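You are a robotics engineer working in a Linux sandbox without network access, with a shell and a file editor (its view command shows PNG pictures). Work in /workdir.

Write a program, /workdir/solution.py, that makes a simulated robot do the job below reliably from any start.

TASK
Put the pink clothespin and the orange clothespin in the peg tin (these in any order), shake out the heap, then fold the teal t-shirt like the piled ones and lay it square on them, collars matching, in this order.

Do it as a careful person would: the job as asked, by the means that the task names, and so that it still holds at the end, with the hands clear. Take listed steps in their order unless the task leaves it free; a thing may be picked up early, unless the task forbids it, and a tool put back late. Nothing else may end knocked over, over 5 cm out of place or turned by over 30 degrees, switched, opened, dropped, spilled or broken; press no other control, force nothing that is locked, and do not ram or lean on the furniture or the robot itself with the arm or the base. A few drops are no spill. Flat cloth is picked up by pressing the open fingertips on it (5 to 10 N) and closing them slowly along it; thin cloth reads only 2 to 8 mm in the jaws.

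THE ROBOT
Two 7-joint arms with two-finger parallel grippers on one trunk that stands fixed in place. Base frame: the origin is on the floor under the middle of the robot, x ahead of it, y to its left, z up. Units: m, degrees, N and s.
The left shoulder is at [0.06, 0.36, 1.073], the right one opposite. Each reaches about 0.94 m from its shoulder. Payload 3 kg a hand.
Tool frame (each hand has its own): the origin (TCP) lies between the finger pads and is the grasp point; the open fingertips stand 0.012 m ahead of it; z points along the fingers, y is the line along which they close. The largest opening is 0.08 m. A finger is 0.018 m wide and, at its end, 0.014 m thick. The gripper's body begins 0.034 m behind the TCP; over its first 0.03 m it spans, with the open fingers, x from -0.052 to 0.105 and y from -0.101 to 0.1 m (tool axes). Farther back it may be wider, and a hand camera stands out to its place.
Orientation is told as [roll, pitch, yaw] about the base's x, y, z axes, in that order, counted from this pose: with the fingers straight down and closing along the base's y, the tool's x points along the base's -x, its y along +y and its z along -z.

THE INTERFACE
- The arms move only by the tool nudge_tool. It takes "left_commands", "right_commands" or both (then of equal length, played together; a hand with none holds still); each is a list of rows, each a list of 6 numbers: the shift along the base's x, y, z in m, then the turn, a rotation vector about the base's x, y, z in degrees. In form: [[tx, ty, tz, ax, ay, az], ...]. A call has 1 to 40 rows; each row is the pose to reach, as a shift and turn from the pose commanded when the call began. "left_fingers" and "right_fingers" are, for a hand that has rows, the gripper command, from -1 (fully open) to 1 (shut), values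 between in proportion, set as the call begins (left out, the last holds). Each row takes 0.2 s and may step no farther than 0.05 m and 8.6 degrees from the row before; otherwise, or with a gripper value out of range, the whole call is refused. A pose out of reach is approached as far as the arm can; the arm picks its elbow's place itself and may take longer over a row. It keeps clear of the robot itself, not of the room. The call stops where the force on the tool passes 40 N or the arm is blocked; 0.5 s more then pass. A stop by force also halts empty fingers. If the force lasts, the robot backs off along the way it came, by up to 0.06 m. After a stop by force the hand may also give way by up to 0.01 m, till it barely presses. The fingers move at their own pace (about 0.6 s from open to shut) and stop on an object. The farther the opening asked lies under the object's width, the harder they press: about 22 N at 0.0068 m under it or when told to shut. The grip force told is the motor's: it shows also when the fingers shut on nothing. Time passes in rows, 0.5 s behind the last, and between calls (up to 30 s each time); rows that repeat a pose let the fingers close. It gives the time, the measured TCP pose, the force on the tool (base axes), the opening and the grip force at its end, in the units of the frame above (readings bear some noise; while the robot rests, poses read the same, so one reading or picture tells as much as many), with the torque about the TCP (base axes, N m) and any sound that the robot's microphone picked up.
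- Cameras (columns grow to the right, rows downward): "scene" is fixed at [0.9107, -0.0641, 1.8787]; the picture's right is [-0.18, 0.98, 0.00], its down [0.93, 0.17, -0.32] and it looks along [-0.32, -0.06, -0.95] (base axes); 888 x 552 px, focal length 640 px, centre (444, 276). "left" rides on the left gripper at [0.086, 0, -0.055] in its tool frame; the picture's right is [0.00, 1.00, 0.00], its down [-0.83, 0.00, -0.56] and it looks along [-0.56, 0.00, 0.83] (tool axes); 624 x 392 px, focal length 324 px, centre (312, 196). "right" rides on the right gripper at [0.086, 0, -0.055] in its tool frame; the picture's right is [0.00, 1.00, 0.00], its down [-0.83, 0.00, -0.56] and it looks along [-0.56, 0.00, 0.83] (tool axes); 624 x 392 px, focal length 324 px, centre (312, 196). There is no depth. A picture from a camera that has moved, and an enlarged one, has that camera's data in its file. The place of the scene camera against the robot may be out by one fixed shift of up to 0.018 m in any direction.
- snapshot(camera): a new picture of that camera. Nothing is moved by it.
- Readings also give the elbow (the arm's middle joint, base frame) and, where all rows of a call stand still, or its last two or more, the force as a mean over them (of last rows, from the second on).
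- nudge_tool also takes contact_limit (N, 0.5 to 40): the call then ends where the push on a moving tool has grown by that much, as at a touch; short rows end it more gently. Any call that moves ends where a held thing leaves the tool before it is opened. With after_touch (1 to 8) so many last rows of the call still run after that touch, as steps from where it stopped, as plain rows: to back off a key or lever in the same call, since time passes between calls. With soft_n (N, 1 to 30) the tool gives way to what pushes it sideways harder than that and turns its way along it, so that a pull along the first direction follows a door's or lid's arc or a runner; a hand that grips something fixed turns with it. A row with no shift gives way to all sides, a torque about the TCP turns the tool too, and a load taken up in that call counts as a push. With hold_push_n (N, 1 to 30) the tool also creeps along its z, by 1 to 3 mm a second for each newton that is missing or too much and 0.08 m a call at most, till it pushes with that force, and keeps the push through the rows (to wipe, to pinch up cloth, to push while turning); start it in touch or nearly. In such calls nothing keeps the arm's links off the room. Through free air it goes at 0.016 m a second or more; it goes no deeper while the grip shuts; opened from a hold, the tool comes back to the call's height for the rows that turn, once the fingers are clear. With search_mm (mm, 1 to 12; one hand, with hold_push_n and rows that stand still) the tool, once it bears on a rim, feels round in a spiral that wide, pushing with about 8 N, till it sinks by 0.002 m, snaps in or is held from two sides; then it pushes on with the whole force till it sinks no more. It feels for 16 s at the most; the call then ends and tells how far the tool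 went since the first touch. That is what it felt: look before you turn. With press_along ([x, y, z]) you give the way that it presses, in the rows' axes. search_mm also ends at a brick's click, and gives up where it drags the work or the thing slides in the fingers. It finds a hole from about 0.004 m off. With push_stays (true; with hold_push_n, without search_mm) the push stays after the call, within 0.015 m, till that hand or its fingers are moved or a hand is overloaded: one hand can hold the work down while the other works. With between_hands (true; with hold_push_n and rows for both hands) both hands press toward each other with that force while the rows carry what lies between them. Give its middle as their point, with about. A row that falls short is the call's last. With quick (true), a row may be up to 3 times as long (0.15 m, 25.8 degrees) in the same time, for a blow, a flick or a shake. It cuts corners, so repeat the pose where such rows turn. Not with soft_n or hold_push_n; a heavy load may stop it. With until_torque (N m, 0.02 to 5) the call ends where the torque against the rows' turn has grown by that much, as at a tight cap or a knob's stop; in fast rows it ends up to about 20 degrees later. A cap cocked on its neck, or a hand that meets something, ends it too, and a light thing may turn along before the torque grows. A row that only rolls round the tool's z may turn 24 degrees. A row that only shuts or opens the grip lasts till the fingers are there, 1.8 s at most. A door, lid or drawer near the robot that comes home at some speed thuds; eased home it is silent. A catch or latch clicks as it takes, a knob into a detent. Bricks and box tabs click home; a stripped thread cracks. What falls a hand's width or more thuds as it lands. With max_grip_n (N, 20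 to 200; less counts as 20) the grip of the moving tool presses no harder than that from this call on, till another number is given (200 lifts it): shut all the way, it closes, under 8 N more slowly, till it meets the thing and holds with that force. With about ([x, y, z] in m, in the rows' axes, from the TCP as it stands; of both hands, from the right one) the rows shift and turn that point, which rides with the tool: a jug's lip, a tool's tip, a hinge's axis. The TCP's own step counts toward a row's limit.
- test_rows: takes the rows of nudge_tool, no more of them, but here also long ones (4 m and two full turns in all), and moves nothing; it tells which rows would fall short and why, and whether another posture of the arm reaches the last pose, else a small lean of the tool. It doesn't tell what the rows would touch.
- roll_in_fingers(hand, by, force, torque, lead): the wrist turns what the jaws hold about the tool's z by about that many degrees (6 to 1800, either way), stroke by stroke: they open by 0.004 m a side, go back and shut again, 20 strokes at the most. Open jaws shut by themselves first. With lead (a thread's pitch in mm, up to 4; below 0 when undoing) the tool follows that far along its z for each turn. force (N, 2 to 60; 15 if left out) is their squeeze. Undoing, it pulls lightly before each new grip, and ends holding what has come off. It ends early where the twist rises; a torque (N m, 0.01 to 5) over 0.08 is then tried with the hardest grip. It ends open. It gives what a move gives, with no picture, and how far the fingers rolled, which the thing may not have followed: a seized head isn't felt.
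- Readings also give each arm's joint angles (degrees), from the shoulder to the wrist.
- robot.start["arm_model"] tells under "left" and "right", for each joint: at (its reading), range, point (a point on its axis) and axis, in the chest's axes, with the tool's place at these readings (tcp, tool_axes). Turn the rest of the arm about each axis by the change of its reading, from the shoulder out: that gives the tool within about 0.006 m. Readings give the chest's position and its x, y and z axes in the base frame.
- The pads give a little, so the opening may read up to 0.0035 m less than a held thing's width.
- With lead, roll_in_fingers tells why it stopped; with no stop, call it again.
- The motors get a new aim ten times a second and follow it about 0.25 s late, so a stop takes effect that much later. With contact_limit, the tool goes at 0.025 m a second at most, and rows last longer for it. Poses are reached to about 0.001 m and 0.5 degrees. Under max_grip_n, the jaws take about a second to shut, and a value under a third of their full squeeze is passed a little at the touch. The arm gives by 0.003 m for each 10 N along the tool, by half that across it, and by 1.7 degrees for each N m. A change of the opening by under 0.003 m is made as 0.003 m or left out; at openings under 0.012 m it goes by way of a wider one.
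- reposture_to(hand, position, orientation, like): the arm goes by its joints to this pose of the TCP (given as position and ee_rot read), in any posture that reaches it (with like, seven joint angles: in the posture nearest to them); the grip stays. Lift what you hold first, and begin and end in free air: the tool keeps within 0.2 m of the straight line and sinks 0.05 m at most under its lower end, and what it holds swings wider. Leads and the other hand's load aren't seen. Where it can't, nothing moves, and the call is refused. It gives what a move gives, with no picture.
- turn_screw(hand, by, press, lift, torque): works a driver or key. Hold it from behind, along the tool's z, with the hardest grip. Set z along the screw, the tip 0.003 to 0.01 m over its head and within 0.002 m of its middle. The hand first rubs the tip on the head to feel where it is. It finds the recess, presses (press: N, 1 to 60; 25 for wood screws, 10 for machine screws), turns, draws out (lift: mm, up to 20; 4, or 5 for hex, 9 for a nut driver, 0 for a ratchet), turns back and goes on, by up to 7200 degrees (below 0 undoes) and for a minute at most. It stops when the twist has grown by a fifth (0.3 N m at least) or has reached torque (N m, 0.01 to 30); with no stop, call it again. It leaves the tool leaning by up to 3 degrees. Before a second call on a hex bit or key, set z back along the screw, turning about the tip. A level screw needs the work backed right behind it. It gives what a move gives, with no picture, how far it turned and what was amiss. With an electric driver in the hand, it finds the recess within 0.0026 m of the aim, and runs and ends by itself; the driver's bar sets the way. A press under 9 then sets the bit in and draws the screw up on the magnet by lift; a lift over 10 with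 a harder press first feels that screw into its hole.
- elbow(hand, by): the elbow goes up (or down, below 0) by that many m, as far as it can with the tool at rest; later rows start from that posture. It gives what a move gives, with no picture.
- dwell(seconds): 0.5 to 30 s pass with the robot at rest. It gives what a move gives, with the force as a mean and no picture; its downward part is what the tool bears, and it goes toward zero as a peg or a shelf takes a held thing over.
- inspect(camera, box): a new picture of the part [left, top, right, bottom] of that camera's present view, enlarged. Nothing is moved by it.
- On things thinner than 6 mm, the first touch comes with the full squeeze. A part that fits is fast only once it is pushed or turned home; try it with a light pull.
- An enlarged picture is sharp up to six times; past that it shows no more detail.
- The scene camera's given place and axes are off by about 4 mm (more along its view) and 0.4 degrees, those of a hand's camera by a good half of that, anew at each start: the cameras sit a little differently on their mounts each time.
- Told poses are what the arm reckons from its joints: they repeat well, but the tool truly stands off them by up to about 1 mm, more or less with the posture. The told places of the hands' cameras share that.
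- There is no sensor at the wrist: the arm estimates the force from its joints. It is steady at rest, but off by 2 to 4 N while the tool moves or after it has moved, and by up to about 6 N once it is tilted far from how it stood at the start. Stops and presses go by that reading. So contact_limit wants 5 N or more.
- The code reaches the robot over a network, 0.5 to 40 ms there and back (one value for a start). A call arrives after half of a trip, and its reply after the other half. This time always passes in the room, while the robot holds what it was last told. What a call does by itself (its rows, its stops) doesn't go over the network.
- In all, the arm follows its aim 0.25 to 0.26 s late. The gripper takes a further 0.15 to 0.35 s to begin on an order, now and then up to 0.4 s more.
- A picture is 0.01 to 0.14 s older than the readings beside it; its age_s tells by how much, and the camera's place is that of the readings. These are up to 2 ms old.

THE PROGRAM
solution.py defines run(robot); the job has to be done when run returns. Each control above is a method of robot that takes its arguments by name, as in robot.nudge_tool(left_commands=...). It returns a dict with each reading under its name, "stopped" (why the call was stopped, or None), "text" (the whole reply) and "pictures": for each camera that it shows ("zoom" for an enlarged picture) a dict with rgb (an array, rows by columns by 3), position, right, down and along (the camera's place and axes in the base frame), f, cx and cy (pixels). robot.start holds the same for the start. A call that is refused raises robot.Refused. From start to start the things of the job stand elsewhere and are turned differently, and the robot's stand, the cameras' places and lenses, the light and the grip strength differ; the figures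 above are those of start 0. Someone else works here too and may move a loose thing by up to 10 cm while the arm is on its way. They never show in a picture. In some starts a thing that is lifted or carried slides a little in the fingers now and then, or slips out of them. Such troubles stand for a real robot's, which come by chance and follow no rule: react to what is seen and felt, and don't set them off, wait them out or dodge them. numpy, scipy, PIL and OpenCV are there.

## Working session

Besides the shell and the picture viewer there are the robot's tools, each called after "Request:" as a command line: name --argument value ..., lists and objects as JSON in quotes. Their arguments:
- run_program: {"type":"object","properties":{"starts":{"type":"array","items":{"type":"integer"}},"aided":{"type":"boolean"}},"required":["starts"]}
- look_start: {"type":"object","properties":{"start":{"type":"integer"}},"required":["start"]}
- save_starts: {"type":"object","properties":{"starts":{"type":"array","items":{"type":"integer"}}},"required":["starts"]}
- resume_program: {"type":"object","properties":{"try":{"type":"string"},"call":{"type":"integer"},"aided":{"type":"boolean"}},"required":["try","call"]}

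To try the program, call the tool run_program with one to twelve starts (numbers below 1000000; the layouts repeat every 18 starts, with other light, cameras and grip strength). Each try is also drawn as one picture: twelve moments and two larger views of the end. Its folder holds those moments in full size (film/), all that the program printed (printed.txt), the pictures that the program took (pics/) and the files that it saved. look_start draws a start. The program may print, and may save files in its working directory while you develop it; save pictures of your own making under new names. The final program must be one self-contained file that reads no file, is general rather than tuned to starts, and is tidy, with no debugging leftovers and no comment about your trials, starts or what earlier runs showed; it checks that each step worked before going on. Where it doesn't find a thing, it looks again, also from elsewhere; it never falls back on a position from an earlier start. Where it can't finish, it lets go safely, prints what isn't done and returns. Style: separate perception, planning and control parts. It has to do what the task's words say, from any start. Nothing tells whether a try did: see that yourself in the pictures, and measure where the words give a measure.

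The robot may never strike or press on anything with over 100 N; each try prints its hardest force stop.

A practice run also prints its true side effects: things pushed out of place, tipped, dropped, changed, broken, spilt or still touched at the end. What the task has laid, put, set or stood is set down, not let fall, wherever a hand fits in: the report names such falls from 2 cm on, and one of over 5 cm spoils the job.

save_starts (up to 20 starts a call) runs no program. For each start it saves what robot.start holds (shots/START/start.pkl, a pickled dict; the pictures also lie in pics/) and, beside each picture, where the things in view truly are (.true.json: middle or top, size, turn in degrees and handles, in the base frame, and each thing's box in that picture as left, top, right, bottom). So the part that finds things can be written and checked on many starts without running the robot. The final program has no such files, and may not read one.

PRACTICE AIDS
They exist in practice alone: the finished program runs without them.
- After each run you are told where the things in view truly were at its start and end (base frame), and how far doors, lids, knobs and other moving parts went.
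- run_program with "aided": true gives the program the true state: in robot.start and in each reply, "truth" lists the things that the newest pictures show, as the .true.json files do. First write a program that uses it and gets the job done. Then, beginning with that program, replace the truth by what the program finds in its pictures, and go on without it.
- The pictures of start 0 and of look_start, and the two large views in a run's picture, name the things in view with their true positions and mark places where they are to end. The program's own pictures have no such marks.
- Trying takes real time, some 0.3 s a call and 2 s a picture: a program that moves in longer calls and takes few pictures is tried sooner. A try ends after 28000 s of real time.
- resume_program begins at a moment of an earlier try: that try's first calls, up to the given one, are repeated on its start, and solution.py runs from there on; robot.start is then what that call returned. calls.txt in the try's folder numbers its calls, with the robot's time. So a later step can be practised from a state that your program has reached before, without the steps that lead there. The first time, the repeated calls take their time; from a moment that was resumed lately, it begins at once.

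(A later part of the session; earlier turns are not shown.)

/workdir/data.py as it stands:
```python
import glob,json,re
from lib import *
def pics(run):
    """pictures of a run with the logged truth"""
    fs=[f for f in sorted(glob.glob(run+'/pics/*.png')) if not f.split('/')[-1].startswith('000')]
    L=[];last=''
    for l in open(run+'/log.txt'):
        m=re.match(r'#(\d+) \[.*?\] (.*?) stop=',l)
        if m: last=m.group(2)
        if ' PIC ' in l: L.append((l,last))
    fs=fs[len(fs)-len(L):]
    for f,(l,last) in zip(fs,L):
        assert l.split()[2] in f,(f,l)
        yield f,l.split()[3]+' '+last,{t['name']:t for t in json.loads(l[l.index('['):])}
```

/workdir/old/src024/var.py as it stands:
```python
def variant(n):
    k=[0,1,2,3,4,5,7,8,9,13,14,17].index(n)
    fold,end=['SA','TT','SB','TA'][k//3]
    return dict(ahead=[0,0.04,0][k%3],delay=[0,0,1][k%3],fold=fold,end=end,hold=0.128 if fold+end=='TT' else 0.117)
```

```bash
cd /workdir && cat src/d_control.py src/var.py src/dbg.py
```

```text
# ---------------------------------------------------------------------------------------------
# Control
# ---------------------------------------------------------------------------------------------

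class Arms:
    """Moves the hands through poses (position, rotation) and keeps the newest readings."""

    MAX_ROWS = 40
    MAX_STEP, MAX_TURN = 0.048, 8.2

    def __init__(self, robot):
        self.robot = robot
        self.reading = robot.start
        self.aim = {hand: self.pose(hand) for hand in HANDS}

    def position(self, hand):
        return np.array(self.reading[hand + "_position"])

    def pose(self, hand):
        turn = Rotation.from_euler("xyz", self.reading[hand + "_ee_rot"], degrees=True)
        return self.position(hand), turn.as_matrix() @ FINGERS_DOWN

    def gap(self, hand):
        return self.reading[hand + "_finger_gap"]

    def push(self, hand):
        """The force with which the fingertips bear on something."""
        return abs(float(np.array(self.reading[hand + "_wrist_force"]) @ self.pose(hand)[1][:, 2]))

    def spread(self):
        return float(np.linalg.norm(self.position(LEFT) - self.position(RIGHT)))

    def picture(self, camera):
        return self.robot.snapshot(camera=camera)["pictures"][camera]

    def move(self, ways, gaps=None, step=None, rest=0, **options):
        """Go through each hand's poses together; None keeps a position or a rotation.

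        Gives the reason why the robot stopped on the way, or None.
        """
        rows = self._rows(ways, step, 3 if options.get("quick") else 1)
        rows += rows[-1:] * rest
        for hand, gap in (gaps or {}).items():
            options[hand + "_fingers"] = float(np.clip(1 - gap / 0.04, -1, 1))
        for first in range(0, len(rows), self.MAX_ROWS):
            part = rows[first:first + self.MAX_ROWS]
            commands = {hand + "_commands": [self._command(hand, row[hand]) for row in part] for hand in ways}
            self.reading = self.robot.nudge_tool(**commands, **options)
            for hand in ways:
                missed = np.linalg.norm(part[-1][hand][0] - self.position(hand)) > 0.006
                gave_way = missed or self.reading["stopped"] or "hold_push_n" in options
                self.aim[hand] = self.pose(hand) if gave_way else part[-1][hand]
            if self.reading["stopped"]:
                break
        return self.reading["stopped"]

    def travel(self, ways, gaps=None, **options):
        """A move that is meant to run to its end."""
        stopped = self.move(ways, gaps, **options)
        if stopped:
            raise Trouble(f"a move was stopped ({stopped})")

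    def stay(self, hands, rows=1, gaps=None, **options):
        return self.move({hand: [(None, None)] for hand in hands}, gaps, rest=rows - 1, **options)

    def press(self, hand, force, rows=7):
        """Creep along the fingers till they bear on something."""
        for _ in range(4):
            self.stay([hand], rows, hold_push_n=force)
            if self.push(hand) > force / 2:
                return
        raise Trouble("the fingertips met nothing")

    def set_gap(self, hands, gap, **options):
        self.stay(hands, 2, dict.fromkeys(hands, gap), **options)

    def reposture(self, hand, pose, joints):
        position, rotation = pose
        orientation = Rotation.from_matrix(rotation @ FINGERS_DOWN).as_euler("xyz", degrees=True)
        self.reading = self.robot.reposture_to(hand=hand, position=[float(v) for v in position],
                                               orientation=orientation.tolist(), like=[float(v) for v in joints])
        self.aim[hand] = self.pose(hand)

    def _rows(self, ways, step, pace):
        rows, now = [], dict(self.aim)
        step = step or self.MAX_STEP * pace
        for goals in zip(*ways.values()):
            legs, count = {}, 1
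            for hand, (position, rotation) in zip(ways, goals):
                start, turned = now[hand]
                position = start if position is None else np.asarray(position, float)
                rotation = turned if rotation is None else rotation
                turn = Rotation.from_matrix(rotation @ turned.T).as_rotvec(degrees=True)
                legs[hand] = start, turned, position - start, turn
                count = max(count, np.linalg.norm(position - start) / step,
                            np.linalg.norm(turn) / (self.MAX_TURN * pace))
                now[hand] = position, rotation
            count = int(np.ceil(count - 1e-6))
            for share in np.arange(1, count + 1) / count:
                rows.append({hand: (start + share * shift,
                                    Rotation.from_rotvec(share * turn, degrees=True).as_matrix() @ turned)
                             for hand, (start, turned, shift, turn) in legs.items()})
        return rows

    def _command(self, hand, pose):
        start, turned = self.aim[hand]
        turn = Rotation.from_matrix(pose[1] @ turned.T).as_rotvec(degrees=True)
        return np.r_[pose[0] - start, turn].tolist()




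def variant(n):
    k=[0,1,2,3,4,5,7,8,9,13,14,17].index(n)
    S=[(0.06,0.06),(0.10,0.10),(0.12,0.06),(0.16,0.09)]
    return dict(swing=k%2,span=[0.235,0.255][k//2%2],shifts=[S[(k//3+j)%4] for j in (1,2,3,4)])

# ===== development shim =====
import time as _time, sys as _sys, json as _json, traceback as _tb
STARTX={0.5046:0,0.6081:1,0.5667:2,0.6719:3,0.3334:4,0.4792:5,0.4814:6,0.4078:7,0.5684:8,0.4058:9,0.4815:10,0.3344:11,0.4837:12,0.4057:13,0.524:14,0.5711:15,0.4077:16,0.6441:17}
def note(*a):
    with open("log.txt","a") as f: f.write(" ".join(str(np.round(x,4).tolist()) if isinstance(x,(np.ndarray,float)) else str(x) for x in a)+"\n")
class Spy:
    def __init__(s,r):
        s.r=r; s.start=r.start; s.Refused=r.Refused; s.t0=_time.time(); s.truth=r.start.get('truth',[]); s.n=0
        x=r.start['left_position'][0]; s.layout=STARTX[min(STARTX,key=lambda k:abs(k-x))]
    def __getattr__(s,name):
        def call(**k):
            L=getattr(s.r,name)(**k); s.n+=1
            f=_sys._getframe(1); who=[]
            while f and len(who)<2:
                if f.f_code.co_name not in ('move','travel','stay','set_gap','picture','reposture','<dictcomp>','<listcomp>','peek'): who.append(f"{f.f_code.co_name}:{f.f_lineno}")
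                f=f.f_back
            if name in('snapshot','inspect'):
                s.truth=L.get('truth',s.truth)
                note(f"#{s.n} PIC {k['camera']} {who[0]}",_json.dumps([{a:t[a] for a in t if a in('name','centre','top','yaw','own_corners','neck','top_z','lies_open','corners')} for t in L.get('truth',[])]))
            else:
                note(f"#{s.n} [{L['time']:.1f}s rt{_time.time()-s.t0:.0f}] {' '.join(who)} stop={L['stopped']}")
                for h in HANDS: note('    ',h[0],L[h+'_position'],L[h+'_ee_rot'],'F',L[h+'_wrist_force'],'gap',L[h+'_finger_gap'],'q',L[h+'_joint angles'])
            return L
        return call
    def thing(s,name): return next((t for t in s.truth if name in t['name']),None)
def peek(job): job.look('scene')
V={}
_run=run
def run(robot):
    spy=Spy(robot); V.update(variant(spy.layout)); note('VARIANT',V); print(V)
    try: _run(spy)
    except Exception: note(_tb.format_exc()); print(_tb.format_exc()[-300:])
```

```bash
cd /workdir && cat src/e_job.py
```

```text
# ---------------------------------------------------------------------------------------------
# The job
# ---------------------------------------------------------------------------------------------

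PINS = ("pink", "orange")


class Job:
    def __init__(self, robot):
        self.arms = Arms(robot)
        self.wood = {}
        self.pile = self.tin = None

    # Looking

    def look(self, camera):
        picture = dict(self.arms.picture(camera))
        if camera in HANDS:
            position, rotation = self.arms.pose(camera)
            picture["last_row"] = project(picture, position + rotation @ [0.009, 0, FINGERTIP])[1]
        if camera not in self.wood:
            self.wood[camera] = wood_colour(picture)
        picture["wood"] = self.wood[camera]
        return picture

    def look_from(self, **poses):
        self.arms.travel({hand: [pose] for hand, pose in poses.items()}, quick=True, rest=1)
        return [self.look(hand) for hand in poses]

    def search(self, what, find, hand, poses):
        """Look from one pose after the other till the thing is found."""
        for pose in poses:
            picture, = self.look_from(**{hand: pose})
            found = find(picture)
            if found is not None:
                return found, picture
        raise Trouble(f"{what} was not found")

    def locate_tin(self):
        poses = [((0.55, 0.26, 1.02), tool()), ((0.52, 0.34, 1.12), tool(0, -5)), ((0.56, 0.2, 1.25), tool(0, -10))]
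        self.tin, picture = self.search("the tin", find_tin, LEFT, poses)
        return picture

    def locate_pile(self, about, find=find_pile):
        x, y = about
        poses = [((x - back, y + aside, z), tool(0, -4))
                 for back, aside, z in ((0.2, 0, 1.27), (0.29, 0, 1.36), (0.17, -0.05, 1.3))]
        self.pile, _ = self.search("the pile", find, RIGHT, poses)
        return self.pile

    def locate_heap(self):
        heap = find_footprint(self.look_from(left=((0.52, 0.16, 1.25), tool(0, -6)),
                                             right=((0.52, -0.24, 1.25), tool(0, -6))))
        if heap is None:
            raise Trouble("the shirt was not found")
        return heap

    def pin_in_view(self, picture, colour):
        """The pin, be it on the table or on the pile."""
        for height in (TABLE, PILE_TOP):
            pin = find_pin(picture, colour, height)
            if pin is not None and ground(pin.centre, self.pile, 0.001) == height:
                return pin
        return None

    def locate_pin(self, colour):
        sights = [(RIGHT, ((0.62, -0.55, 1.0), tool())), (RIGHT, ((0.72, -0.50, 1.05), tool())),
                  (RIGHT, ((0.52, -0.30, 1.12), tool(0, -5))), (LEFT, ((0.52, 0.1, 1.1), tool(0, -5))),
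                  (LEFT, ((0.68, 0.25, 1.1), tool()))]
        for hand, pose in sights:
            pin = self.pin_in_view(self.look_from(**{hand: pose})[0], colour)
            if pin is not None:
                return pin
        raise Trouble(f"the {colour} pin was not found")

    # The pins

    def put_pins_in_tin(self, heap):
        for _ in range(9):
            picture = self.locate_tin()
            inside = pins_in(picture, self.tin)
            missing = [colour for colour in PINS if colour not in inside]
            if not missing:
                return
            try:
                pin = self.pin_in_view(picture, missing[0]) or self.locate_pin(missing[0])
                if radius(LEFT, pin.centre) > 0.78:
                    self.pass_pin_over(missing[0], pin, relay_spot(heap, self.tin))
                else:
                    self.pick_pin(LEFT, missing[0], pin)
                    self.lay_pin_in_tin(inside.values())
            except Trouble as trouble:
                print(f"Trying again: {trouble}")
                self.rise()
                self.arms.travel({RIGHT: [((0.55, -0.45, 1.05), tool())]}, quick=True)
        raise Trouble("the pins are not both in the tin")

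    def pin_grip(self, hand, pin, back=0.0):
        """The pose that takes a pin by its middle, drawn back along the fingers."""
        spot = at(pin.centre, ground(pin.centre, self.pile, 0.001) + 0.015)
        _, rotation = reaching(hand, spot, nearest_turn(pin.angle, 0, 180), spare=0.01)
        return spot - back * rotation[:, 2], rotation

    def pick_pin(self, hand, colour, pin):
        arms, hemmed_in = self.arms, False
        for _ in range(5):
            arms.travel({hand: [self.pin_grip(hand, pin, 0.105)]}, {hand: 0.028}, rest=1)
            expected, pin = pin, self.pin_in_view(self.look(hand), colour)
            if pin is None:
                raise Trouble(f"the {colour} pin is no longer where it was")
            away = min((thing.step_to(pin.centre) for thing in (self.pile, self.tin)), key=np.linalg.norm)
            if np.linalg.norm(pin.centre - expected.centre) > 0.02:
                hemmed_in = False
            elif hemmed_in:
                pin.centre, hemmed_in = self.draw_pin_aside(hand, pin, away), False
            else:
                arms.travel({hand: [self.pin_grip(hand, pin, 0.04)]})
                arms.move({hand: [self.pin_grip(hand, pin)]}, contact_limit=8)
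                hemmed_in = arms.position(hand)[2] > TABLE + 0.024 and 0.001 < np.linalg.norm(away) < 0.042
                if not hemmed_in:
                    arms.set_gap([hand], 0, max_grip_n=20)
                    if 0.008 < arms.gap(hand) < 0.024:
                        arms.travel({hand: [(at(arms.position(hand), PILE_TOP + 0.045), None)]})
                        return
                    arms.set_gap([hand], 0.028)
                    break
        raise Trouble(f"the {colour} pin was missed")

    def draw_pin_aside(self, hand, pin, away):
        """Make room for a finger: press on the pin with the shut fingertips and slide it from its neighbour."""
        arms, distance = self.arms, np.linalg.norm(away)
        position, rotation = self.pin_grip(hand, pin, 0.02)
        position += at(away / distance * max(0.024 - distance, 0), 0)
        arms.travel({hand: [(position + [0, 0, 0.03], rotation)]}, {hand: 0}, rest=1)
        arms.travel({hand: [(position, rotation)]})
        arms.press(hand, 8, 5)
        shift = away / distance * (0.047 - distance)
        arms.move({hand: [(arms.aim[hand][0] + at(shift, 0), None)]}, step=0.005, hold_push_n=8)
        arms.travel({hand: [(arms.aim[hand][0] + [0, 0, 0.05], None)]})
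        return pin.centre + shift

    def lay_pin(self, hand, place, height, gap):
        arms = self.arms
        arms.travel({hand: [(at(place.centre, PILE_TOP + 0.045), tool(place.angle)),
                            (at(place.centre, height + 0.035), None)]})
        arms.move({hand: [(at(place.centre, height), None)]}, contact_limit=6)
        arms.set_gap([hand], gap)
        arms.travel({hand: [(at(place.centre, TABLE + 0.14), None)]})

    def pass_pin_over(self, colour, pin, spot):
        """The right hand lays the pin where the left one reaches it, carrying it low and round the heap."""
        arms = self.arms
        self.pick_pin(RIGHT, colour, pin)
        arms.travel({RIGHT: [((spot[0] + 0.01, -0.22, PILE_TOP + 0.045), tool())], LEFT: [((0.45, 0.55, 1.1), tool())]})
        self.lay_pin(RIGHT, Place(spot, 0.0), TABLE + 0.014, 0.032)
        arms.travel({RIGHT: [(at(spot, 1.0), None), ((0.55, -0.45, 1.05), tool())]}, quick=True)

    def lay_pin_in_tin(self, taken):
        tin, _ = self.search("the tin", find_tin, LEFT, [((0.62, 0.27, 0.98), tool()), ((0.58, 0.26, 1.1), tool())])
        self.lay_pin(LEFT, tin_berth(tin, taken), TABLE + 0.018, 0.026)

    def rise(self):
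        self.arms.move({hand: [(at(self.arms.position(hand), max(self.arms.position(hand)[2], 0.95)), None)]
                        for hand in HANDS})

    # The pile

    def slide_pile(self, goal):
        """Clasp the pile between both hands and slide it over the table."""
        arms, pile = self.arms, self.pile
        clasp = clasp_in_reach(pile, goal)
        arms.travel(both([pile_clasp(pile, *clasp, 0.024, above) for above in (0.12, 0.022)]), {LEFT: 0.004, RIGHT: 0.08})
        arms.travel(both([pile_clasp(pile, *clasp, *offset) for offset in ((0.014, 0.004), (0.005, 0.0))]), step=0.011)
        arms.stay(HANDS, 6, hold_push_n=14, between_hands=True)
        arms.move(pile_slide(pile, goal, arms.aim), hold_push_n=14, between_hands=True)
        note('SLID', np.array(clasp), arms.reading['stopped'] and arms.reading['stopped'][11:25], arms.position(LEFT)[2], arms.position(RIGHT)[2])
        away = at(arms.position(LEFT) - arms.position(RIGHT), 0) / arms.spread()
        arms.travel({hand: [(arms.position(hand) + sign * out * away + [0, 0, lift], None)
                            for out, lift in ((0.008, 0.002), (0.026, 0.022), (0.03, 0.16))]
                     for hand, sign in zip(HANDS, (1, -1))})

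    def bring_pile(self, goal, slack=0.018, turn=4.0, find=find_pile):
        for _ in range(3):
            self.slide_pile(goal)
            pile = self.locate_pile(goal.centre, find)
            note('PILE', pile.centre, pile.angle)
            if np.linalg.norm(pile.centre - goal.centre) < slack and abs(pile.angle - goal.angle) < turn:
                return
        raise Trouble("the pile did not slide as it should")

    # The shirt

    def pinch(self, hand, point, yaw, gap, lean=0, least=0.001):
        """Press the open fingertips on the cloth and close them along it."""
        arms, spot = self.arms, at(point, ground(point, self.pile))
        rotation = pinching(hand, spot, yaw, lean)
        start = spot - 0.032 * rotation[:, 2]
        arms.travel({hand: [(start + [0, 0, 0.07], rotation), (start, rotation)]}, {hand: gap}, max_grip_n=200)
        for attempt in range(3):
            arms.press(hand, 8)
            for _ in range(4):
                if not arms.stay([hand], 1, {hand: 0}, hold_push_n=8) and arms.gap(hand) < 0.018:
                    break
            if least <= arms.gap(hand) < 0.018:
                return
            arms.travel({hand: [(start, rotation)]}, {hand: min(gap + 0.012 * (attempt + 1), 0.08)}, rest=2)
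        raise Trouble("the cloth did not come into the fingers")

    def let_go(self, hands, gap=0.04, lift=0.1):
        self.arms.set_gap(hands, gap)
        self.arms.travel({hand: [(self.arms.position(hand) + [0, 0, lift], None)] for hand in hands})

    def stretch(self, most):
        """Draw the hands apart till the cloth between them is taut."""
        arms = self.arms
        apart = (arms.aim[LEFT][0] - arms.aim[RIGHT][0]) / arms.spread() * (most - arms.spread()) / 2
        arms.move({LEFT: [(arms.aim[LEFT][0] + apart, None)], RIGHT: [(arms.aim[RIGHT][0] - apart, None)]},
                  contact_limit=5)
        note('STRETCH', arms.spread())
        return arms.spread()

    def take_lobe(self):
        """Lift the heap by the part that sticks out farthest, and shake it loose."""
        arms = self.arms
        heap = self.locate_heap()
        middle = GRID[heap].mean(0)
        lobe = find_tip(heap, lambda points: np.linalg.norm(points - middle, axis=1))
        yaw = nearest_turn(bearing(lobe.centre - middle) - 62, -90)
        note('LOBE', lobe.centre, lobe.angle, yaw)
        arms.travel({RIGHT: [((0.56, -0.40, 1.1), tool(70))], LEFT: [(at(lobe.centre, 1.0), tool(yaw / 2, 0))]}, quick=True)
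        self.pinch(LEFT, lobe.point(0.018), yaw, 0.045)
        top = leaning(LEFT, (0.67, -0.05, 1.6), -30, 88)
        arms.travel({LEFT: [(at(arms.position(LEFT), 0.95), tool(yaw + (-30 - yaw) / 3, 0)),
                            leaning(LEFT, (0.68, -0.01, 1.2), -30, 45), top]})
        arms.travel({LEFT: [(top[0] + [0, 0, dz], None) for dz in (-0.04, 0.03, -0.04, 0.03, 0, 0)]}, quick=True)

    def take_tail(self):
        """Trail the lowest corner on the table and take it with the right hand."""
        arms = self.arms
        arms.travel({LEFT: [((0.67, -0.05, 1.53), None), leaning(LEFT, (0.64, 0.17, 1.40), -15, 70)],
                     RIGHT: [(None, None), ((0.61, -0.22, 1.03), tool(85))]}, rest=1)
        mask, seen = shirt_mask(self.look(RIGHT), TABLE + 0.008)
        tail = find_tip(mask & ON_TABLE, lambda points: -points[:, 1])
        note('TAIL', tail.centre, tail.angle)
        self.pinch(RIGHT, tail.point(0.02), 90, 0.055)

    def lay_diagonal(self):
        arms = self.arms
        left, right = tool(-90, 35, 0), tool(90, 35, 0)
        arms.travel({LEFT: [((0.6, 0.25, 1.45), None), ((0.56, 0.30, 1.36), left)],
                     RIGHT: [((0.6, -0.12, 1.05), None), ((0.56, -0.35, 1.36), right)]})
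        span = min(self.stretch(0.83) - 0.02, 0.72)
        y = span - 0.385
        arms.travel({LEFT: [(place, left) for place in ((0.56, y, 1.36), (0.60, y, 1.22), (0.84, y - 0.02, 1.02), (0.86, y - 0.13, 0.88))],
                     RIGHT: [(place, right) for place in ((0.56, -0.385, 1.36), (0.60, -0.385, 1.22), (0.84, -0.385, 1.02), (0.84, -0.385, 0.95))]})
        arms.set_gap([LEFT], 0.05)
        arms.travel({LEFT: [((0.8, 0.2, 1.05), None)]})

    def take_shoulder(self):
        picture, = self.look_from(left=((0.55, 0.05, 1.1), tool()))
        model = np.vstack([outline_part(-1, 0, 2), outline_part(1, 0, 6)])
        neck, misfit = fit_outline(*shirt_mask(picture), model, np.arange(70, 190, 6.0))
        note('NECK', neck.centre, neck.angle, misfit)
        if misfit > 0.0045:
            raise Trouble("the shoulder does not show")
        self.pinch(LEFT, neck.point(-0.10, 0.222), neck.angle - 180, 0.04)

    def shake_out(self):
        """Hold the shirt up by one side and fling it out over the table till it lies spread."""
        arms, left, edge = self.arms, 0.095, 0.535
        arms.travel(both([{LEFT: ((0.63, 0.0, 1.0), None), RIGHT: ((0.75, -0.42, 1.05), None)},
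                          side_hold(0.6, 1.36, left - 0.04, left - 0.53)]))
        right = left - self.stretch(0.64) + 0.004
        for _ in range(3):
            arms.travel(both([side_hold(0.6, 1.36, left, right), side_hold(0.40, 1.36, left, right)]), rest=4)
            arms.travel(both([side_hold(x, z, left, right) for x, z in FLING]), quick=True)
            arms.travel(both([side_hold(edge + 0.02, 0.80, left, right, 0.035), side_hold(edge, 0.775, left, right, 0.04)]))
            width = spread_width(self.look("scene"), edge)
            note('WIDTH', width)
            if width > 0.42:
                break
        self.let_go(HANDS, 0.035)

    def take_waist(self):
        """Pinch the spread shirt at both sides; gives how far inside its near edge the left hand holds it."""
        arms = self.arms
        over_collar, over_hem = self.look_from(left=((0.50, -0.02, 1.27), tool()), right=((0.46, -0.42, 1.27), tool()))
        neck = find_neck(over_collar, 90)
        hem = neck and find_hem(over_hem, neck)
        if hem is None:
            raise Trouble("the shirt does not lie spread out")
        waist = waist_line(neck, hem)
        edges = np.array(covered(shirt_mask(over_collar)[0], waist))
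        near, far = np.clip(edges + [0.015, -0.015], *(np.array([0.557, 0.895]) - waist.centre[0]) / heading(waist.angle)[0])
        note('CROSS', waist.centre, waist.angle, hem.centre, hem.angle, edges, near, far)
        arms.reposture(LEFT, ((0.5, 0.1, 0.95), tool(-15, 18)), NEAR_POSTURE)
        arms.reposture(RIGHT, (at((0.87, waist.point(far)[1]), 0.89), tool(175, -20)), FAR_POSTURE)
        arms.travel({LEFT: [(at(waist.point(near - 0.03, 0.1), 0.86), None)]})
        self.pinch(LEFT, waist.point(near), waist.angle - 20, 0.04, 24)
        self.pinch(RIGHT, waist.point(far), waist.angle + 177, 0.04, 15)
        return near - edges[0]

    def lay_doubled(self, inset):
        """Lift the shirt by its waist, so that it hangs doubled, and lay it down with the collar on top."""
        arms = self.arms
        start, end = arms.position(LEFT)[:2], arms.position(RIGHT)[:2]
        span, yaws = float(np.linalg.norm(end - start)), {LEFT: -20, RIGHT: 177}

        def hold(x, y, z, angle=-90, rise=0.0):
            return line_hold(Place(Place(np.array([x, y]), angle).point(-span / 2), angle), z, span, yaws, rise)

        middle = 0.075 - inset - span / 2
        arms.travel(both([hold(*(start + end) / 2, 0.92, -8), hold(0.70, -0.14, 1.19, -35), hold(0.74, middle, 1.19, -75)]))
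        note('SPAN', span)
        span = self.stretch(span + 0.04) - 0.012
        if V['swing']:
            def swing(x, z):
                return {hand: swinging(hand, position, line_yaw) for (hand, (position, _)), line_yaw
                        in zip(hold(x, middle, z).items(), (yaws[LEFT] - 90, yaws[RIGHT] - 90))}
            arms.travel(both([swing(0.70, 1.19), swing(0.56, 1.19)]), rest=3)
            arms.travel(both([swing(x, z) for x, z in ((0.66, 1.19), (0.77, 1.19), (0.85, 1.18), (0.86, 1.12), (0.83, 1.04),
                                                       (0.79, 0.97))]), quick=True)
        else:
            arms.travel(both([hold(0.922, middle, 1.16)]), rest=2)
            arms.travel(both([hold(0.922, middle, 1.13), hold(0.875, middle, 1.085)]), step=0.035)
        arms.travel(both([hold(0.585, middle, 0.80, rise=0.025), hold(0.572, middle, 0.775, rise=0.04)]), step=0.035)
        peek(self)

    def take_fold_end(self):
        """The left hand takes the fold where the side is to be turned under, and both draw the shirt nearer."""
        arms = self.arms
        held = Place(arms.position(LEFT)[:2], 0.0)
        self.let_go([LEFT], 0.035)
        mask, _ = shirt_mask(self.look_from(left=((0.53, -0.02, 1.12), tool()))[0], TABLE + 0.005)
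        side = covered(mask, Place(held.point(0.05), 90.0), 0.1)[1] - HALF_WIDTH + SIDE_FOLD
        fold = covered(mask, Place(held.point(0, side), 0.0), 0.1)[0]
        note('FOLDEDGE', held.centre, fold, side)
        if not abs(fold) < 0.05:
            raise Trouble("the shirt does not lie doubled")
        self.pinch(LEFT, held.point(fold + 0.012, side), 0, 0.04)
        left, right = arms.position(LEFT), arms.aim[RIGHT][0]
        arms.travel({LEFT: [(at(left, 0.772), None), ((0.455, left[1], 0.778), None)],
                     RIGHT: [(None, None), (right + [0.455 - left[0], 0, 0], None)]})
        self.let_go([RIGHT], 0.04)

    def take_collar_end(self):
        """The right hand pinches the shoulder together with the hem that lies under it."""
        arms = self.arms
        line = Place(arms.position(LEFT)[:2], 0.0)
        arms.travel({RIGHT: [((0.64, -0.30, 1.02), tool(90)), ((0.75, -0.26, 1.03), tool(90))]}, rest=1)
        neck = find_neck(self.look(RIGHT), 0, line.point(COLLAR_HALF, -SIDE_FOLD))
        ahead, left = (COLLAR_HALF, -SIDE_FOLD) if neck is None else line.local(neck.centre)
        self.pinch(RIGHT, line.point(min(V['span'], LENGTH - ahead - 0.05), left + SIDE_FOLD + 0.007), 180, 0.04)
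        note('ENDGAP', arms.gap(RIGHT), ahead, left)

    def lay_on_pile(self):
        """Lift the doubled shirt along its left side and lay it on the pile, both sides going under."""
        arms, pile, yaws = self.arms, self.pile, {LEFT: 0, RIGHT: 180}
        start, end = arms.position(LEFT)[:2], arms.position(RIGHT)[:2]
        span = float(np.linalg.norm(end - start))
        arms.travel(both([line_hold(Place(start, bearing(end - start)), 0.92, span, yaws),
                          line_hold(Place(np.array([0.53, -0.14]), -25), 1.29, span, yaws),
                          line_hold(Place(pile.point(-0.174, 0.12), pile.angle), 1.29, span, yaws)]))
        note('SPAN', span)
        span = self.stretch(span + 0.04) - 0.008
        for k, shifts in enumerate(V['shifts']):
            stages = [line_hold(line, height, span, yaws) for line, height in to_and_fro(pile, span, shifts)]
            if k:
                arms.travel(both([line_hold(Place(pile.point(-0.174, 0.08), pile.angle), 1.0, span, yaws)]))
            arms.travel(both(stages[:1]), rest=2)
            peek(self)
            arms.travel(both(stages[1:]), step=0.035)
            note('LAID', shifts)
            peek(self)
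        arms.set_gap(HANDS, 0.03)
        arms.travel({hand: [(arms.position(hand) + at(sign * heading(pile.angle), lift), None) for lift in (0.012, 0.14)]
                     for hand, sign in zip(HANDS, (-0.02, 0.0))})
        arms.travel({LEFT: [((0.5, 0.1, 1.1), tool(-60))], RIGHT: [((0.65, -0.45, 1.15), tool(20))]}, quick=True)
        self.look_from(right=((0.48, -0.44, 1.25), tool(0, -4)))
        self.look_from(right=(at(pile.point(-0.30, -0.03), 0.93), tool(pile.angle, 22)))


def run(robot):
    job = Job(robot)
    job.look("scene")
    heap = job.locate_heap()
    job.locate_pile((0.76, -0.38))
    job.put_pins_in_tin(heap)
    home = job.locate_pile(job.pile.centre)
    job.bring_pile(TURNING_SPOT, 0.045, 12)
    job.bring_pile(TURNED_PILE, 0.018, 5)
    job.take_lobe()
    job.take_tail()
    job.lay_diagonal()
    job.take_shoulder()
    job.shake_out()
    job.lay_doubled(job.take_waist())
    job.take_fold_end()
    job.take_collar_end()
    job.lay_on_pile()
    job.bring_pile(home, 0.025, 10, find_stack)
    peek(job)
```

```bash
cd /workdir && cat src/b_see.py
```

```text
# ---------------------------------------------------------------------------------------------
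# Perception
# ---------------------------------------------------------------------------------------------

CELL = 0.002
CORNER = np.array([0.36, -0.80])
GRID = np.stack(np.meshgrid(np.arange(CORNER[0], 1.20, CELL), np.arange(CORNER[1], 0.56, CELL), indexing="ij"), -1)
TABLE_FROM, TABLE_TO = np.array([0.54, -0.616]), np.array([1.35, 0.43])
ON_TABLE = np.all((GRID > TABLE_FROM) & (GRID < TABLE_TO), -1)


def project(picture, points):
    offset = np.asarray(points) - np.array(picture["position"])
    depth = np.maximum(offset @ np.array(picture["along"]), 1e-6)
    return (picture["cx"] + picture["f"] * (offset @ np.array(picture["right"])) / depth,
            picture["cy"] + picture["f"] * (offset @ np.array(picture["down"])) / depth)


class View:
    """A picture laid onto a level plane, its colours told against those of the table's wood."""

    def __init__(self, picture, height):
        column, row = project(picture, np.dstack([GRID, np.full(GRID.shape[:2], height)]))
        rows, columns = picture["rgb"].shape[:2]
        self.seen = (column > 1) & (column < columns - 1) & (row > 1) & (row < picture.get("last_row", rows - 1))
        flat = cv2.remap(np.ascontiguousarray(picture["rgb"]), np.clip(column - 0.5, -9, 9999).astype(np.float32),
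                         np.clip(row - 0.5, -9, 9999).astype(np.float32), cv2.INTER_LINEAR)
        red, green, blue = np.moveaxis(np.log(cv2.GaussianBlur(flat.astype(np.float32), (0, 0), 0.7) + 4), -1, 0)
        wood = picture.get("wood", (0.0, 0.0))
        self.red, self.blue, self.light = red - green - wood[0], blue - green - wood[1], green
        self.table = self.seen & ON_TABLE
        bare = self.table & (abs(self.red) < 0.1) & (abs(self.blue) < 0.1)
        if bare.any():
            self.light = green - np.median(green[bare])

    def cloth(self):
        return self.seen & (self.red < -0.55)

    def yellow(self):
        return self.table & (self.blue < -0.38) & (self.red > -0.4) & ((self.red < 0.12) | (self.blue < -0.75))

    def beige(self):
        return (self.seen & (self.light > 0.35) & (self.red + self.blue < -0.09) & (abs(self.red + 0.27) < 0.17)
                & (self.blue > -0.2))

    def glow(self, colour):
        """How strongly narrow things of a pin's colour stand out from what is round them."""
        red, green, blue = np.exp([self.light + self.red + 0.3, self.light, self.light + self.blue - 0.25])
        strength = red + blue - 2 * green if colour == "pink" else red - blue
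        strength = np.where(self.seen, np.maximum(strength, 0), 0).astype(np.float32)
        return strength - cv2.dilate(cv2.morphologyEx(strength, cv2.MORPH_OPEN, disc(0.016)), disc(0.004))


def wood_colour(picture):
    """The colour in which this camera shows the table, from a picture of the mostly bare top."""
    view = View(picture, TABLE)
    red, blue = view.red[view.table], view.blue[view.table]
    wood = (red > np.percentile(red, 50)) & (red < np.percentile(red, 95))
    return float(np.median(red[wood])), float(np.median(blue[wood]))


def disc(radius):
    size = 2 * int(round(radius / CELL)) + 1
    return cv2.getStructuringElement(cv2.MORPH_ELLIPSE, (size, size))


def blobs(mask, least_area, bridge=0.0, trim=0.0):
    """The filled pieces of a mask, largest first."""
    mask = cv2.morphologyEx(mask.astype(np.uint8), cv2.MORPH_CLOSE, disc(bridge))
    mask = cv2.morphologyEx(ndimage.binary_fill_holes(mask).astype(np.uint8), cv2.MORPH_OPEN, disc(trim))
    _, labels, sizes, _ = cv2.connectedComponentsWithStats(mask)
    areas = sizes[1:, cv2.CC_STAT_AREA] * CELL ** 2
    return [labels == index + 1 for index in np.argsort(-areas) if areas[index] >= least_area]


def wholly_seen(mask, view):
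    return view.seen[grown(mask, 0.004)].all()


def sample(image, points):
    """The values of a gridded image at points of the plane."""
    return ndimage.map_coordinates(image, np.moveaxis((points - CORNER) / CELL, -1, 0), order=1, mode="nearest")


def signed_distance(mask):
    """The distance from the mask's outline, positive inside."""
    inside = mask.astype(np.uint8)
    depth = cv2.distanceTransform(inside, cv2.DIST_L2, 5) - cv2.distanceTransform(1 - inside, cv2.DIST_L2, 5)
    return (depth - 0.5 * np.sign(depth)) * CELL


def box_around(mask, angle=None):
    """The rectangle round a mask, the smallest one unless its angle is given."""
    points = GRID[mask]
    if angle is None:
        _, (first, second), angle = cv2.minAreaRect((1000 * points).astype(np.float32))
        angle = nearest_turn(angle if first >= second else angle + 90, 0, 180)
    frame = Place(points.mean(0), angle)
    low, high = np.percentile(frame.local(points), [0.1, 99.9], axis=0)
    return Box(frame.point(*(low + high) / 2), angle, *(high - low + CELL / 2))


def grown(mask, margin):
    return cv2.dilate(mask.astype(np.uint8), disc(margin)).astype(bool)


def hull(mask):
    filled = np.zeros(mask.shape, np.uint8)
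    cv2.fillConvexPoly(filled, cv2.convexHull(cv2.findNonZero(mask.astype(np.uint8))), 1)
    return filled.astype(bool)


def find_pin(picture, colour, height):
    """The pin of this colour, if it lies outside the tin on a top of this height."""
    view = View(picture, height + 0.01)
    open_table = view.table.copy()
    for mask in blobs(view.yellow(), 0.003, 0.014, 0.01):
        open_table &= ~grown(hull(mask), 0.008)
    glow = view.glow(colour)
    best, best_contrast = None, 0.15
    for level in (0.12, 0.2, 0.35, 0.6):
        for mask in blobs(open_table & (glow > level), 0.0005, bridge=0.004, trim=0.002):
            axis = np.linalg.eigh(np.cov(GRID[mask].T))[1][:, 1]
            pin = box_around(mask, nearest_turn(bearing(axis), 0, 180))
            if not (0.064 < pin.length < 0.095 and 0.013 < pin.width < 0.03 and wholly_seen(mask, view)):
                continue
            ring = grown(mask, 0.01) & ~grown(mask, 0.004)
            contrast = np.percentile(glow[mask], 70) - np.percentile(glow[ring], 95) - 0.1 * level
            lit = mask & (view.light > np.median(view.light[mask]))
            shown = "pink" if np.median(view.blue[lit]) > 0.12 else "orange"
            if contrast > best_contrast and shown == colour and np.median(view.red[lit]) > -0.15:
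                best, best_contrast = pin, contrast
    return best


def find_tin(picture):
    """The tin's outline: what it covers both in the plane of its rim and in that of its foot."""
    rim, foot = View(picture, TIN_RIM), View(picture, TABLE + 0.003)
    for above, below in zip(*(blobs(view.yellow(), 0.006, 0.014, 0.006) for view in (rim, foot))):
        if wholly_seen(above, rim) and (above & below).any():
            tin = box_around(hull(above) & hull(below))
            if 0.11 < tin.length < 0.16 and 0.09 < tin.width < 0.135:
                return tin
    return None


def pins_in(picture, tin):
    """The pins that show on the tin's floor: their middles by colour."""
    view = View(picture, TABLE + 0.015)
    inside = view.seen & np.all(abs(tin.local(GRID)) < [tin.length / 2 - 0.004, tin.width / 2 - 0.004], -1)
    rest, pins = inside & (view.glow("pink") > 0.03), {}
    for colour, hue in (("pink", view.blue > 0.17), ("orange", view.blue < 0.1)):
        for mask in blobs(rest & hue, 0.0002, bridge=0.006)[:1]:
            if box_around(mask).length > 0.035:
                pins[colour] = GRID[mask].mean(0)
                rest &= ~grown(mask, 0.006)
    return pins


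def find_pile(picture):
    """The top garment of the pile, ahead being towards its collar."""
    view = View(picture, PILE_TOP - 0.004)
    for mask in blobs(view.beige(), 0.06, 0.006, 0.004):
        pile = box_around(mask)
        if not (0.3 < pile.length < 0.45 and 0.22 < pile.width < 0.35 and wholly_seen(mask, view)):
            continue
        ahead, left = pile.local(GRID[mask]).T
        corners = ahead[(abs(ahead) > pile.length / 2 - 0.03) & (abs(left) > pile.width / 2 - 0.05)]
        if (corners > 0).sum() > (corners < 0).sum():
            pile.angle = nearest_turn(pile.angle + 180, 0)
        return Box(pile.point((PILE_LENGTH - pile.length) / 2 - 0.004), pile.angle, PILE_LENGTH, PILE_WIDTH)
    return None


def find_stack(picture):
    """The pile with the folded shirt on it."""
    view = View(picture, PILE_TOP + 0.004)
    for mask in blobs(view.beige() | view.cloth(), 0.06, 0.006, 0.03)[:1]:
        stack = box_around(mask)
        if wholly_seen(mask, view):
            return Box(stack.centre, stack.angle, PILE_LENGTH, PILE_WIDTH)
    return None


# Half of the shirt's outline from the back of the neck to the hem, as (ahead, left) with the collar ahead.
OUTLINE = np.array([(0.0, 0.0), (0.005, 0.04), (0.022, 0.076), (0.008, 0.09), (-0.055, 0.205), (-0.17, 0.345),
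                    (-0.278, 0.275), (-0.265, 0.228), (-0.638, 0.228)])
LENGTH, HALF_WIDTH = -OUTLINE[-1, 0], OUTLINE[-1, 1]


def outline_part(side, first, last, spacing=0.008):
    """Points along the outline between two of its corners, and the outward normals there."""
    points, normals = [], []
    for start, end in zip(OUTLINE[first:last], OUTLINE[first + 1:last + 1]):
        length = np.linalg.norm(end - start)
        count = max(int(length / spacing), 1)
        points += [start + (end - start) * (index + 0.5) / count for index in range(count)]
        normals += [np.array([end[1] - start[1], start[0] - end[0]]) / length] * count
    return np.hstack([np.array(points) * [1, side], np.array(normals) * [1, side]])


def shirt_mask(picture, height=TABLE + 0.003):
    """Where the teal cloth shows, and what the picture sees at all."""
    view = View(picture, height)
    pieces = blobs(view.cloth(), 0.002, bridge=0.002, trim=0.002)
    return np.any(pieces, 0) if pieces else np.zeros_like(view.seen), view.seen


def outline_points(mask):
    return GRID[mask & ~ndimage.binary_erosion(mask)]


def find_footprint(pictures):
    """What the shirt covers in all the pictures; one alone would add the ground hidden behind it."""
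    masks, seen = zip(*(shirt_mask(picture, TABLE + 0.008) for picture in pictures))
    pieces = blobs(np.any(masks, 0) & np.all(np.array(masks) | ~np.array(seen), 0), 0.008, trim=0.004)
    return pieces[0] if pieces else None


def find_tip(mask, reach):
    """The point of the outline that sticks out farthest by a measure, and the way into the cloth from it."""
    points = outline_points(mask)
    measure = reach(points)
    tip = points[np.argmax(measure)]
    tip = points[(np.linalg.norm(points - tip, axis=1) < 0.02) & (measure > measure.max() - 0.004)].mean(0)
    near = GRID[mask & (np.linalg.norm(GRID - tip, axis=-1) < 0.035)]
    return Place(tip, bearing(near.mean(0) - tip))


def fit_outline(mask, seen, model, angles, near=None):
    """The place of the neck that lays these outline points best on the mask's edge, and their misfit."""
    depth, unseen = signed_distance(mask), grown(~seen, 0.004).astype(np.float32)

    def misfits(points, normals, margin):
        wrong = np.stack([sample(depth, points + margin * normals) + margin,
                          sample(depth, points - margin * normals) - margin])
        return np.where(sample(unseen, points) > 0, 0.008, wrong)

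    necks = outline_points(mask & seen)[::3]
    if near is not None:
        necks = necks[np.linalg.norm(necks - near, axis=1) < 0.05]
    if not len(necks):
        return None, np.inf
    guesses = []
    for angle in angles:
        turned = Place(np.zeros(2), angle)
        points, normals = turned.point(*model[::2, :2].T), turned.point(*model[::2, 2:].T)
        cost = np.minimum(abs(misfits(necks[:, None] + points, normals, 0.01)), 0.015).mean((0, 2))
        guesses.append((cost.min(), *necks[cost.argmin()], angle / 200))

    def residuals(guess):
        turned = Place(np.zeros(2), 200 * guess[2])
        return misfits(guess[:2] + turned.point(*model[:, :2].T), turned.point(*model[:, 2:].T), 0.004).ravel()

    fits = [optimize.least_squares(residuals, guess[1:], loss="cauchy", f_scale=0.003, x_scale=0.01,
                                   diff_step=0.001) for guess in sorted(guesses)[:4]]
    best = min(fits, key=lambda fit: fit.cost)
    return Place(best.x[:2], nearest_turn(200 * best.x[2], 0)), float(np.minimum(abs(best.fun), 0.015).mean())


def find_neck(picture, about, near=None):
    """The back of the neck, from the outline of a collar that points about towards an angle."""
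    model = np.vstack([outline_part(side, 0, 2) for side in (1, -1)])
    neck, misfit = fit_outline(*shirt_mask(picture, TABLE + 0.005), model, about + np.arange(-25, 26, 5), near)
    note('NECKFIT', neck and neck.centre, neck and neck.angle, misfit)
    return neck if misfit < 0.004 else None


def covered(mask, line, reach=0.7):
    """From where to where along a line the mask lies."""
    ahead = np.arange(-reach, reach, CELL)
    inside = ahead[sample(mask.astype(np.float32), line.point(ahead)) > 0.5]
    return (inside.min(), inside.max()) if len(inside) else (np.nan, np.nan)


def find_hem(picture, neck):
    """The middle of the hem where it lies on the pile, ahead being towards the collar."""
    mask, _ = shirt_mask(picture, PILE_TOP + 0.003)
    axis = Place(neck.point(-LENGTH), 90.0)
    left = np.linspace(-0.15, 0.15, 31)
    ahead = np.array([covered(mask, Place(axis.point(0, aside), axis.angle), 0.2)[0] for aside in left])
    if np.isnan(ahead).mean() > 0.3:
        return None
    slope, offset, *_ = stats.theilslopes(ahead[~np.isnan(ahead)], left[~np.isnan(ahead)])
    return Place(axis.point(offset), axis.angle - np.degrees(np.arctan(slope)))


def spread_width(picture, near_edge):
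    """How far the shirt reaches ahead of its near edge along most of its body, as far as the picture tells."""
    mask, seen = shirt_mask(picture)
    bare = seen & ~mask & (GRID[..., 0] > near_edge + 0.25)
    widths = [covered(bare, Place(np.array([near_edge, y]), 0.0))[0] for y in np.linspace(-0.35, 0.0, 15)]
    return np.percentile(np.nan_to_num(widths, nan=2 * HALF_WIDTH), 30)
```

```bash
cd /workdir && cat t_gap.py && python3 t_gap.py '02[45]_*' | head -60; ls runs | tail -30; ls runs/025_*5* | head
```

```text
import sys,re,json,glob,numpy as np
from data import pics
for run in sorted(glob.glob('runs/'+sys.argv[1]),key=lambda r:int(re.findall(r'\d+',r)[-1])):
    L=open(run+'/log.txt').read().split('\n'); out=[]
    for i,l in enumerate(L):
        m=re.match(r'#(\d+) .*?\] pinch:(\d+) (\w+):',l)
        if m and i>3 and 'press' in [x for x in L[:i] if x.startswith('#')][-1]:
            for k,h in ((1,'l'),(2,'r')):
                g=float(re.search(r'gap ([\d.]+)',L[i+k]).group(1)); g0=float(re.search(r'gap ([\d.]+)',L[i+k-3]).group(1))
                if g0-g>0.005:
                    a=[json.loads(x) for x in re.findall(r'\[.*?\]',L[i+k])]; b=[json.loads(x) for x in re.findall(r'\[.*?\]',L[i+k-3])]
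                    out.append(f"{m.group(3)[5:]}{h} {g*1000:.1f}"+(f" (z {b[0][2]*1000-750:.1f}>{a[0][2]*1000-750:.1f} F {b[2][2]:.0f}>{a[2][2]:.0f} p{a[1][1]:.0f} r{a[1][0]:.0f})" if 'collar' in m.group(3) else ''))
    hem=[]
    for f,c,t in pics(run):
        if c.startswith('lay_on_pile') and 'teal t-shirt' in t and t['teal t-shirt']['top_z']>1.1: hem.append(round(t['teal t-shirt']['own_corners'][0][2]-0.789,2))
    print(run[9:],'; '.join(out),'| hem z',hem)
start0 lobel 4.2; tailr 4.8; shoulderl 2.9; waistl 2.9; waistr 5.1; fold_endl 3.5; collar_endr 5.1 (z 17.2>17.1 F 8>8 p0 r-0) | hem z []
start0  | hem z []
start1  | hem z []
start1  | hem z []
start2 lobel 4.6; tailr 3.8; shoulderl 3.8; waistl 3.4; waistr 3.4; fold_endl 3.8; collar_endr 4.2 (z 17.1>17.0 F 7>8 p0 r-0) | hem z []
start2  | hem z []
start3  | hem z []
start3 lobel 4.2; tailr 7.6; shoulderl 3.4; waistl 2.7; waistr 3.4; fold_endl 3.4; collar_endr 3.4 (z 16.6>16.6 F 8>7 p0 r0) | hem z []
start4  | hem z []
start4 lobel 4.9; tailr 5.3; shoulderl 2.7; waistl 3.8; waistr 4.2; fold_endl 2.7; collar_endr 3.8 (z 16.8>16.8 F 8>8 p0 r0) | hem z []
start5  | hem z []
start5 lobel 8.4; tailr 8.7; shoulderl 3.0; waistl 2.7; waistr 3.9; fold_endl 4.2; collar_endr 6.9 (z 16.7>17.2 F 6>8 p0 r0) | hem z []
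start7  | hem z []
start7 lobel 4.7; tailr 23.8; shoulderl 4.0; waistl 2.2; waistr 3.7; fold_endl 6.5; collar_endr 5.5 (z 17.6>17.6 F 8>8 p0 r0) | hem z []
start8 lobel 6.6; tailr 4.3; shoulderl 3.7; waistl 3.6; waistr 4.3; fold_endl 2.7; collar_endr 3.6 (z 16.6>16.4 F 8>8 p0 r-0) | hem z []
start8  | hem z []
start9 lobel 4.5; tailr 5.9; shoulderl 4.2; waistl 2.8; waistr 3.9; fold_endl 3.9; collar_endr 3.9 (z 16.7>16.4 F 8>7 p0 r0) | hem z []
start9  | hem z []
start13 lobel 7.6; tailr 5.9; shoulderl 3.8; waistl 2.5; waistr 3.8; fold_endl 3.0; collar_endr 3.8 (z 16.9>16.8 F 10>9 p0 r-0) | hem z []
start13  | hem z []
start14  | hem z []
start14 lobel 6.2; tailr 4.3; shoulderl 3.0; waistl 2.7; waistr 3.2; fold_endl 3.8; collar_endr 4.6 (z 16.8>17.1 F 7>9 p0 r-0) | hem z []
start17 lobel 4.3; tailr 3.7; shoulderl 3.0; waistl 2.7; waistr 2.7; fold_endl 3.5; collar_endr 3.2 (z 18.0>17.9 F 8>8 p0 r-0) | hem z []
start17  | hem z []
022_start0
022_start1
022_start2
022_start3
023_start4
023_start5
024_start0
024_start1
024_start13
024_start14
024_start17
024_start2
024_start3
024_start4
024_start5
024_start7
024_start8
024_start9
025_start0
025_start1
025_start13
025_start14
025_start17
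025_start2
025_start3
025_start4
025_start5
025_start7
025_start8
025_start9
calls.txt
film
film.png
log.txt
pics
printed.txt
solution.py
```

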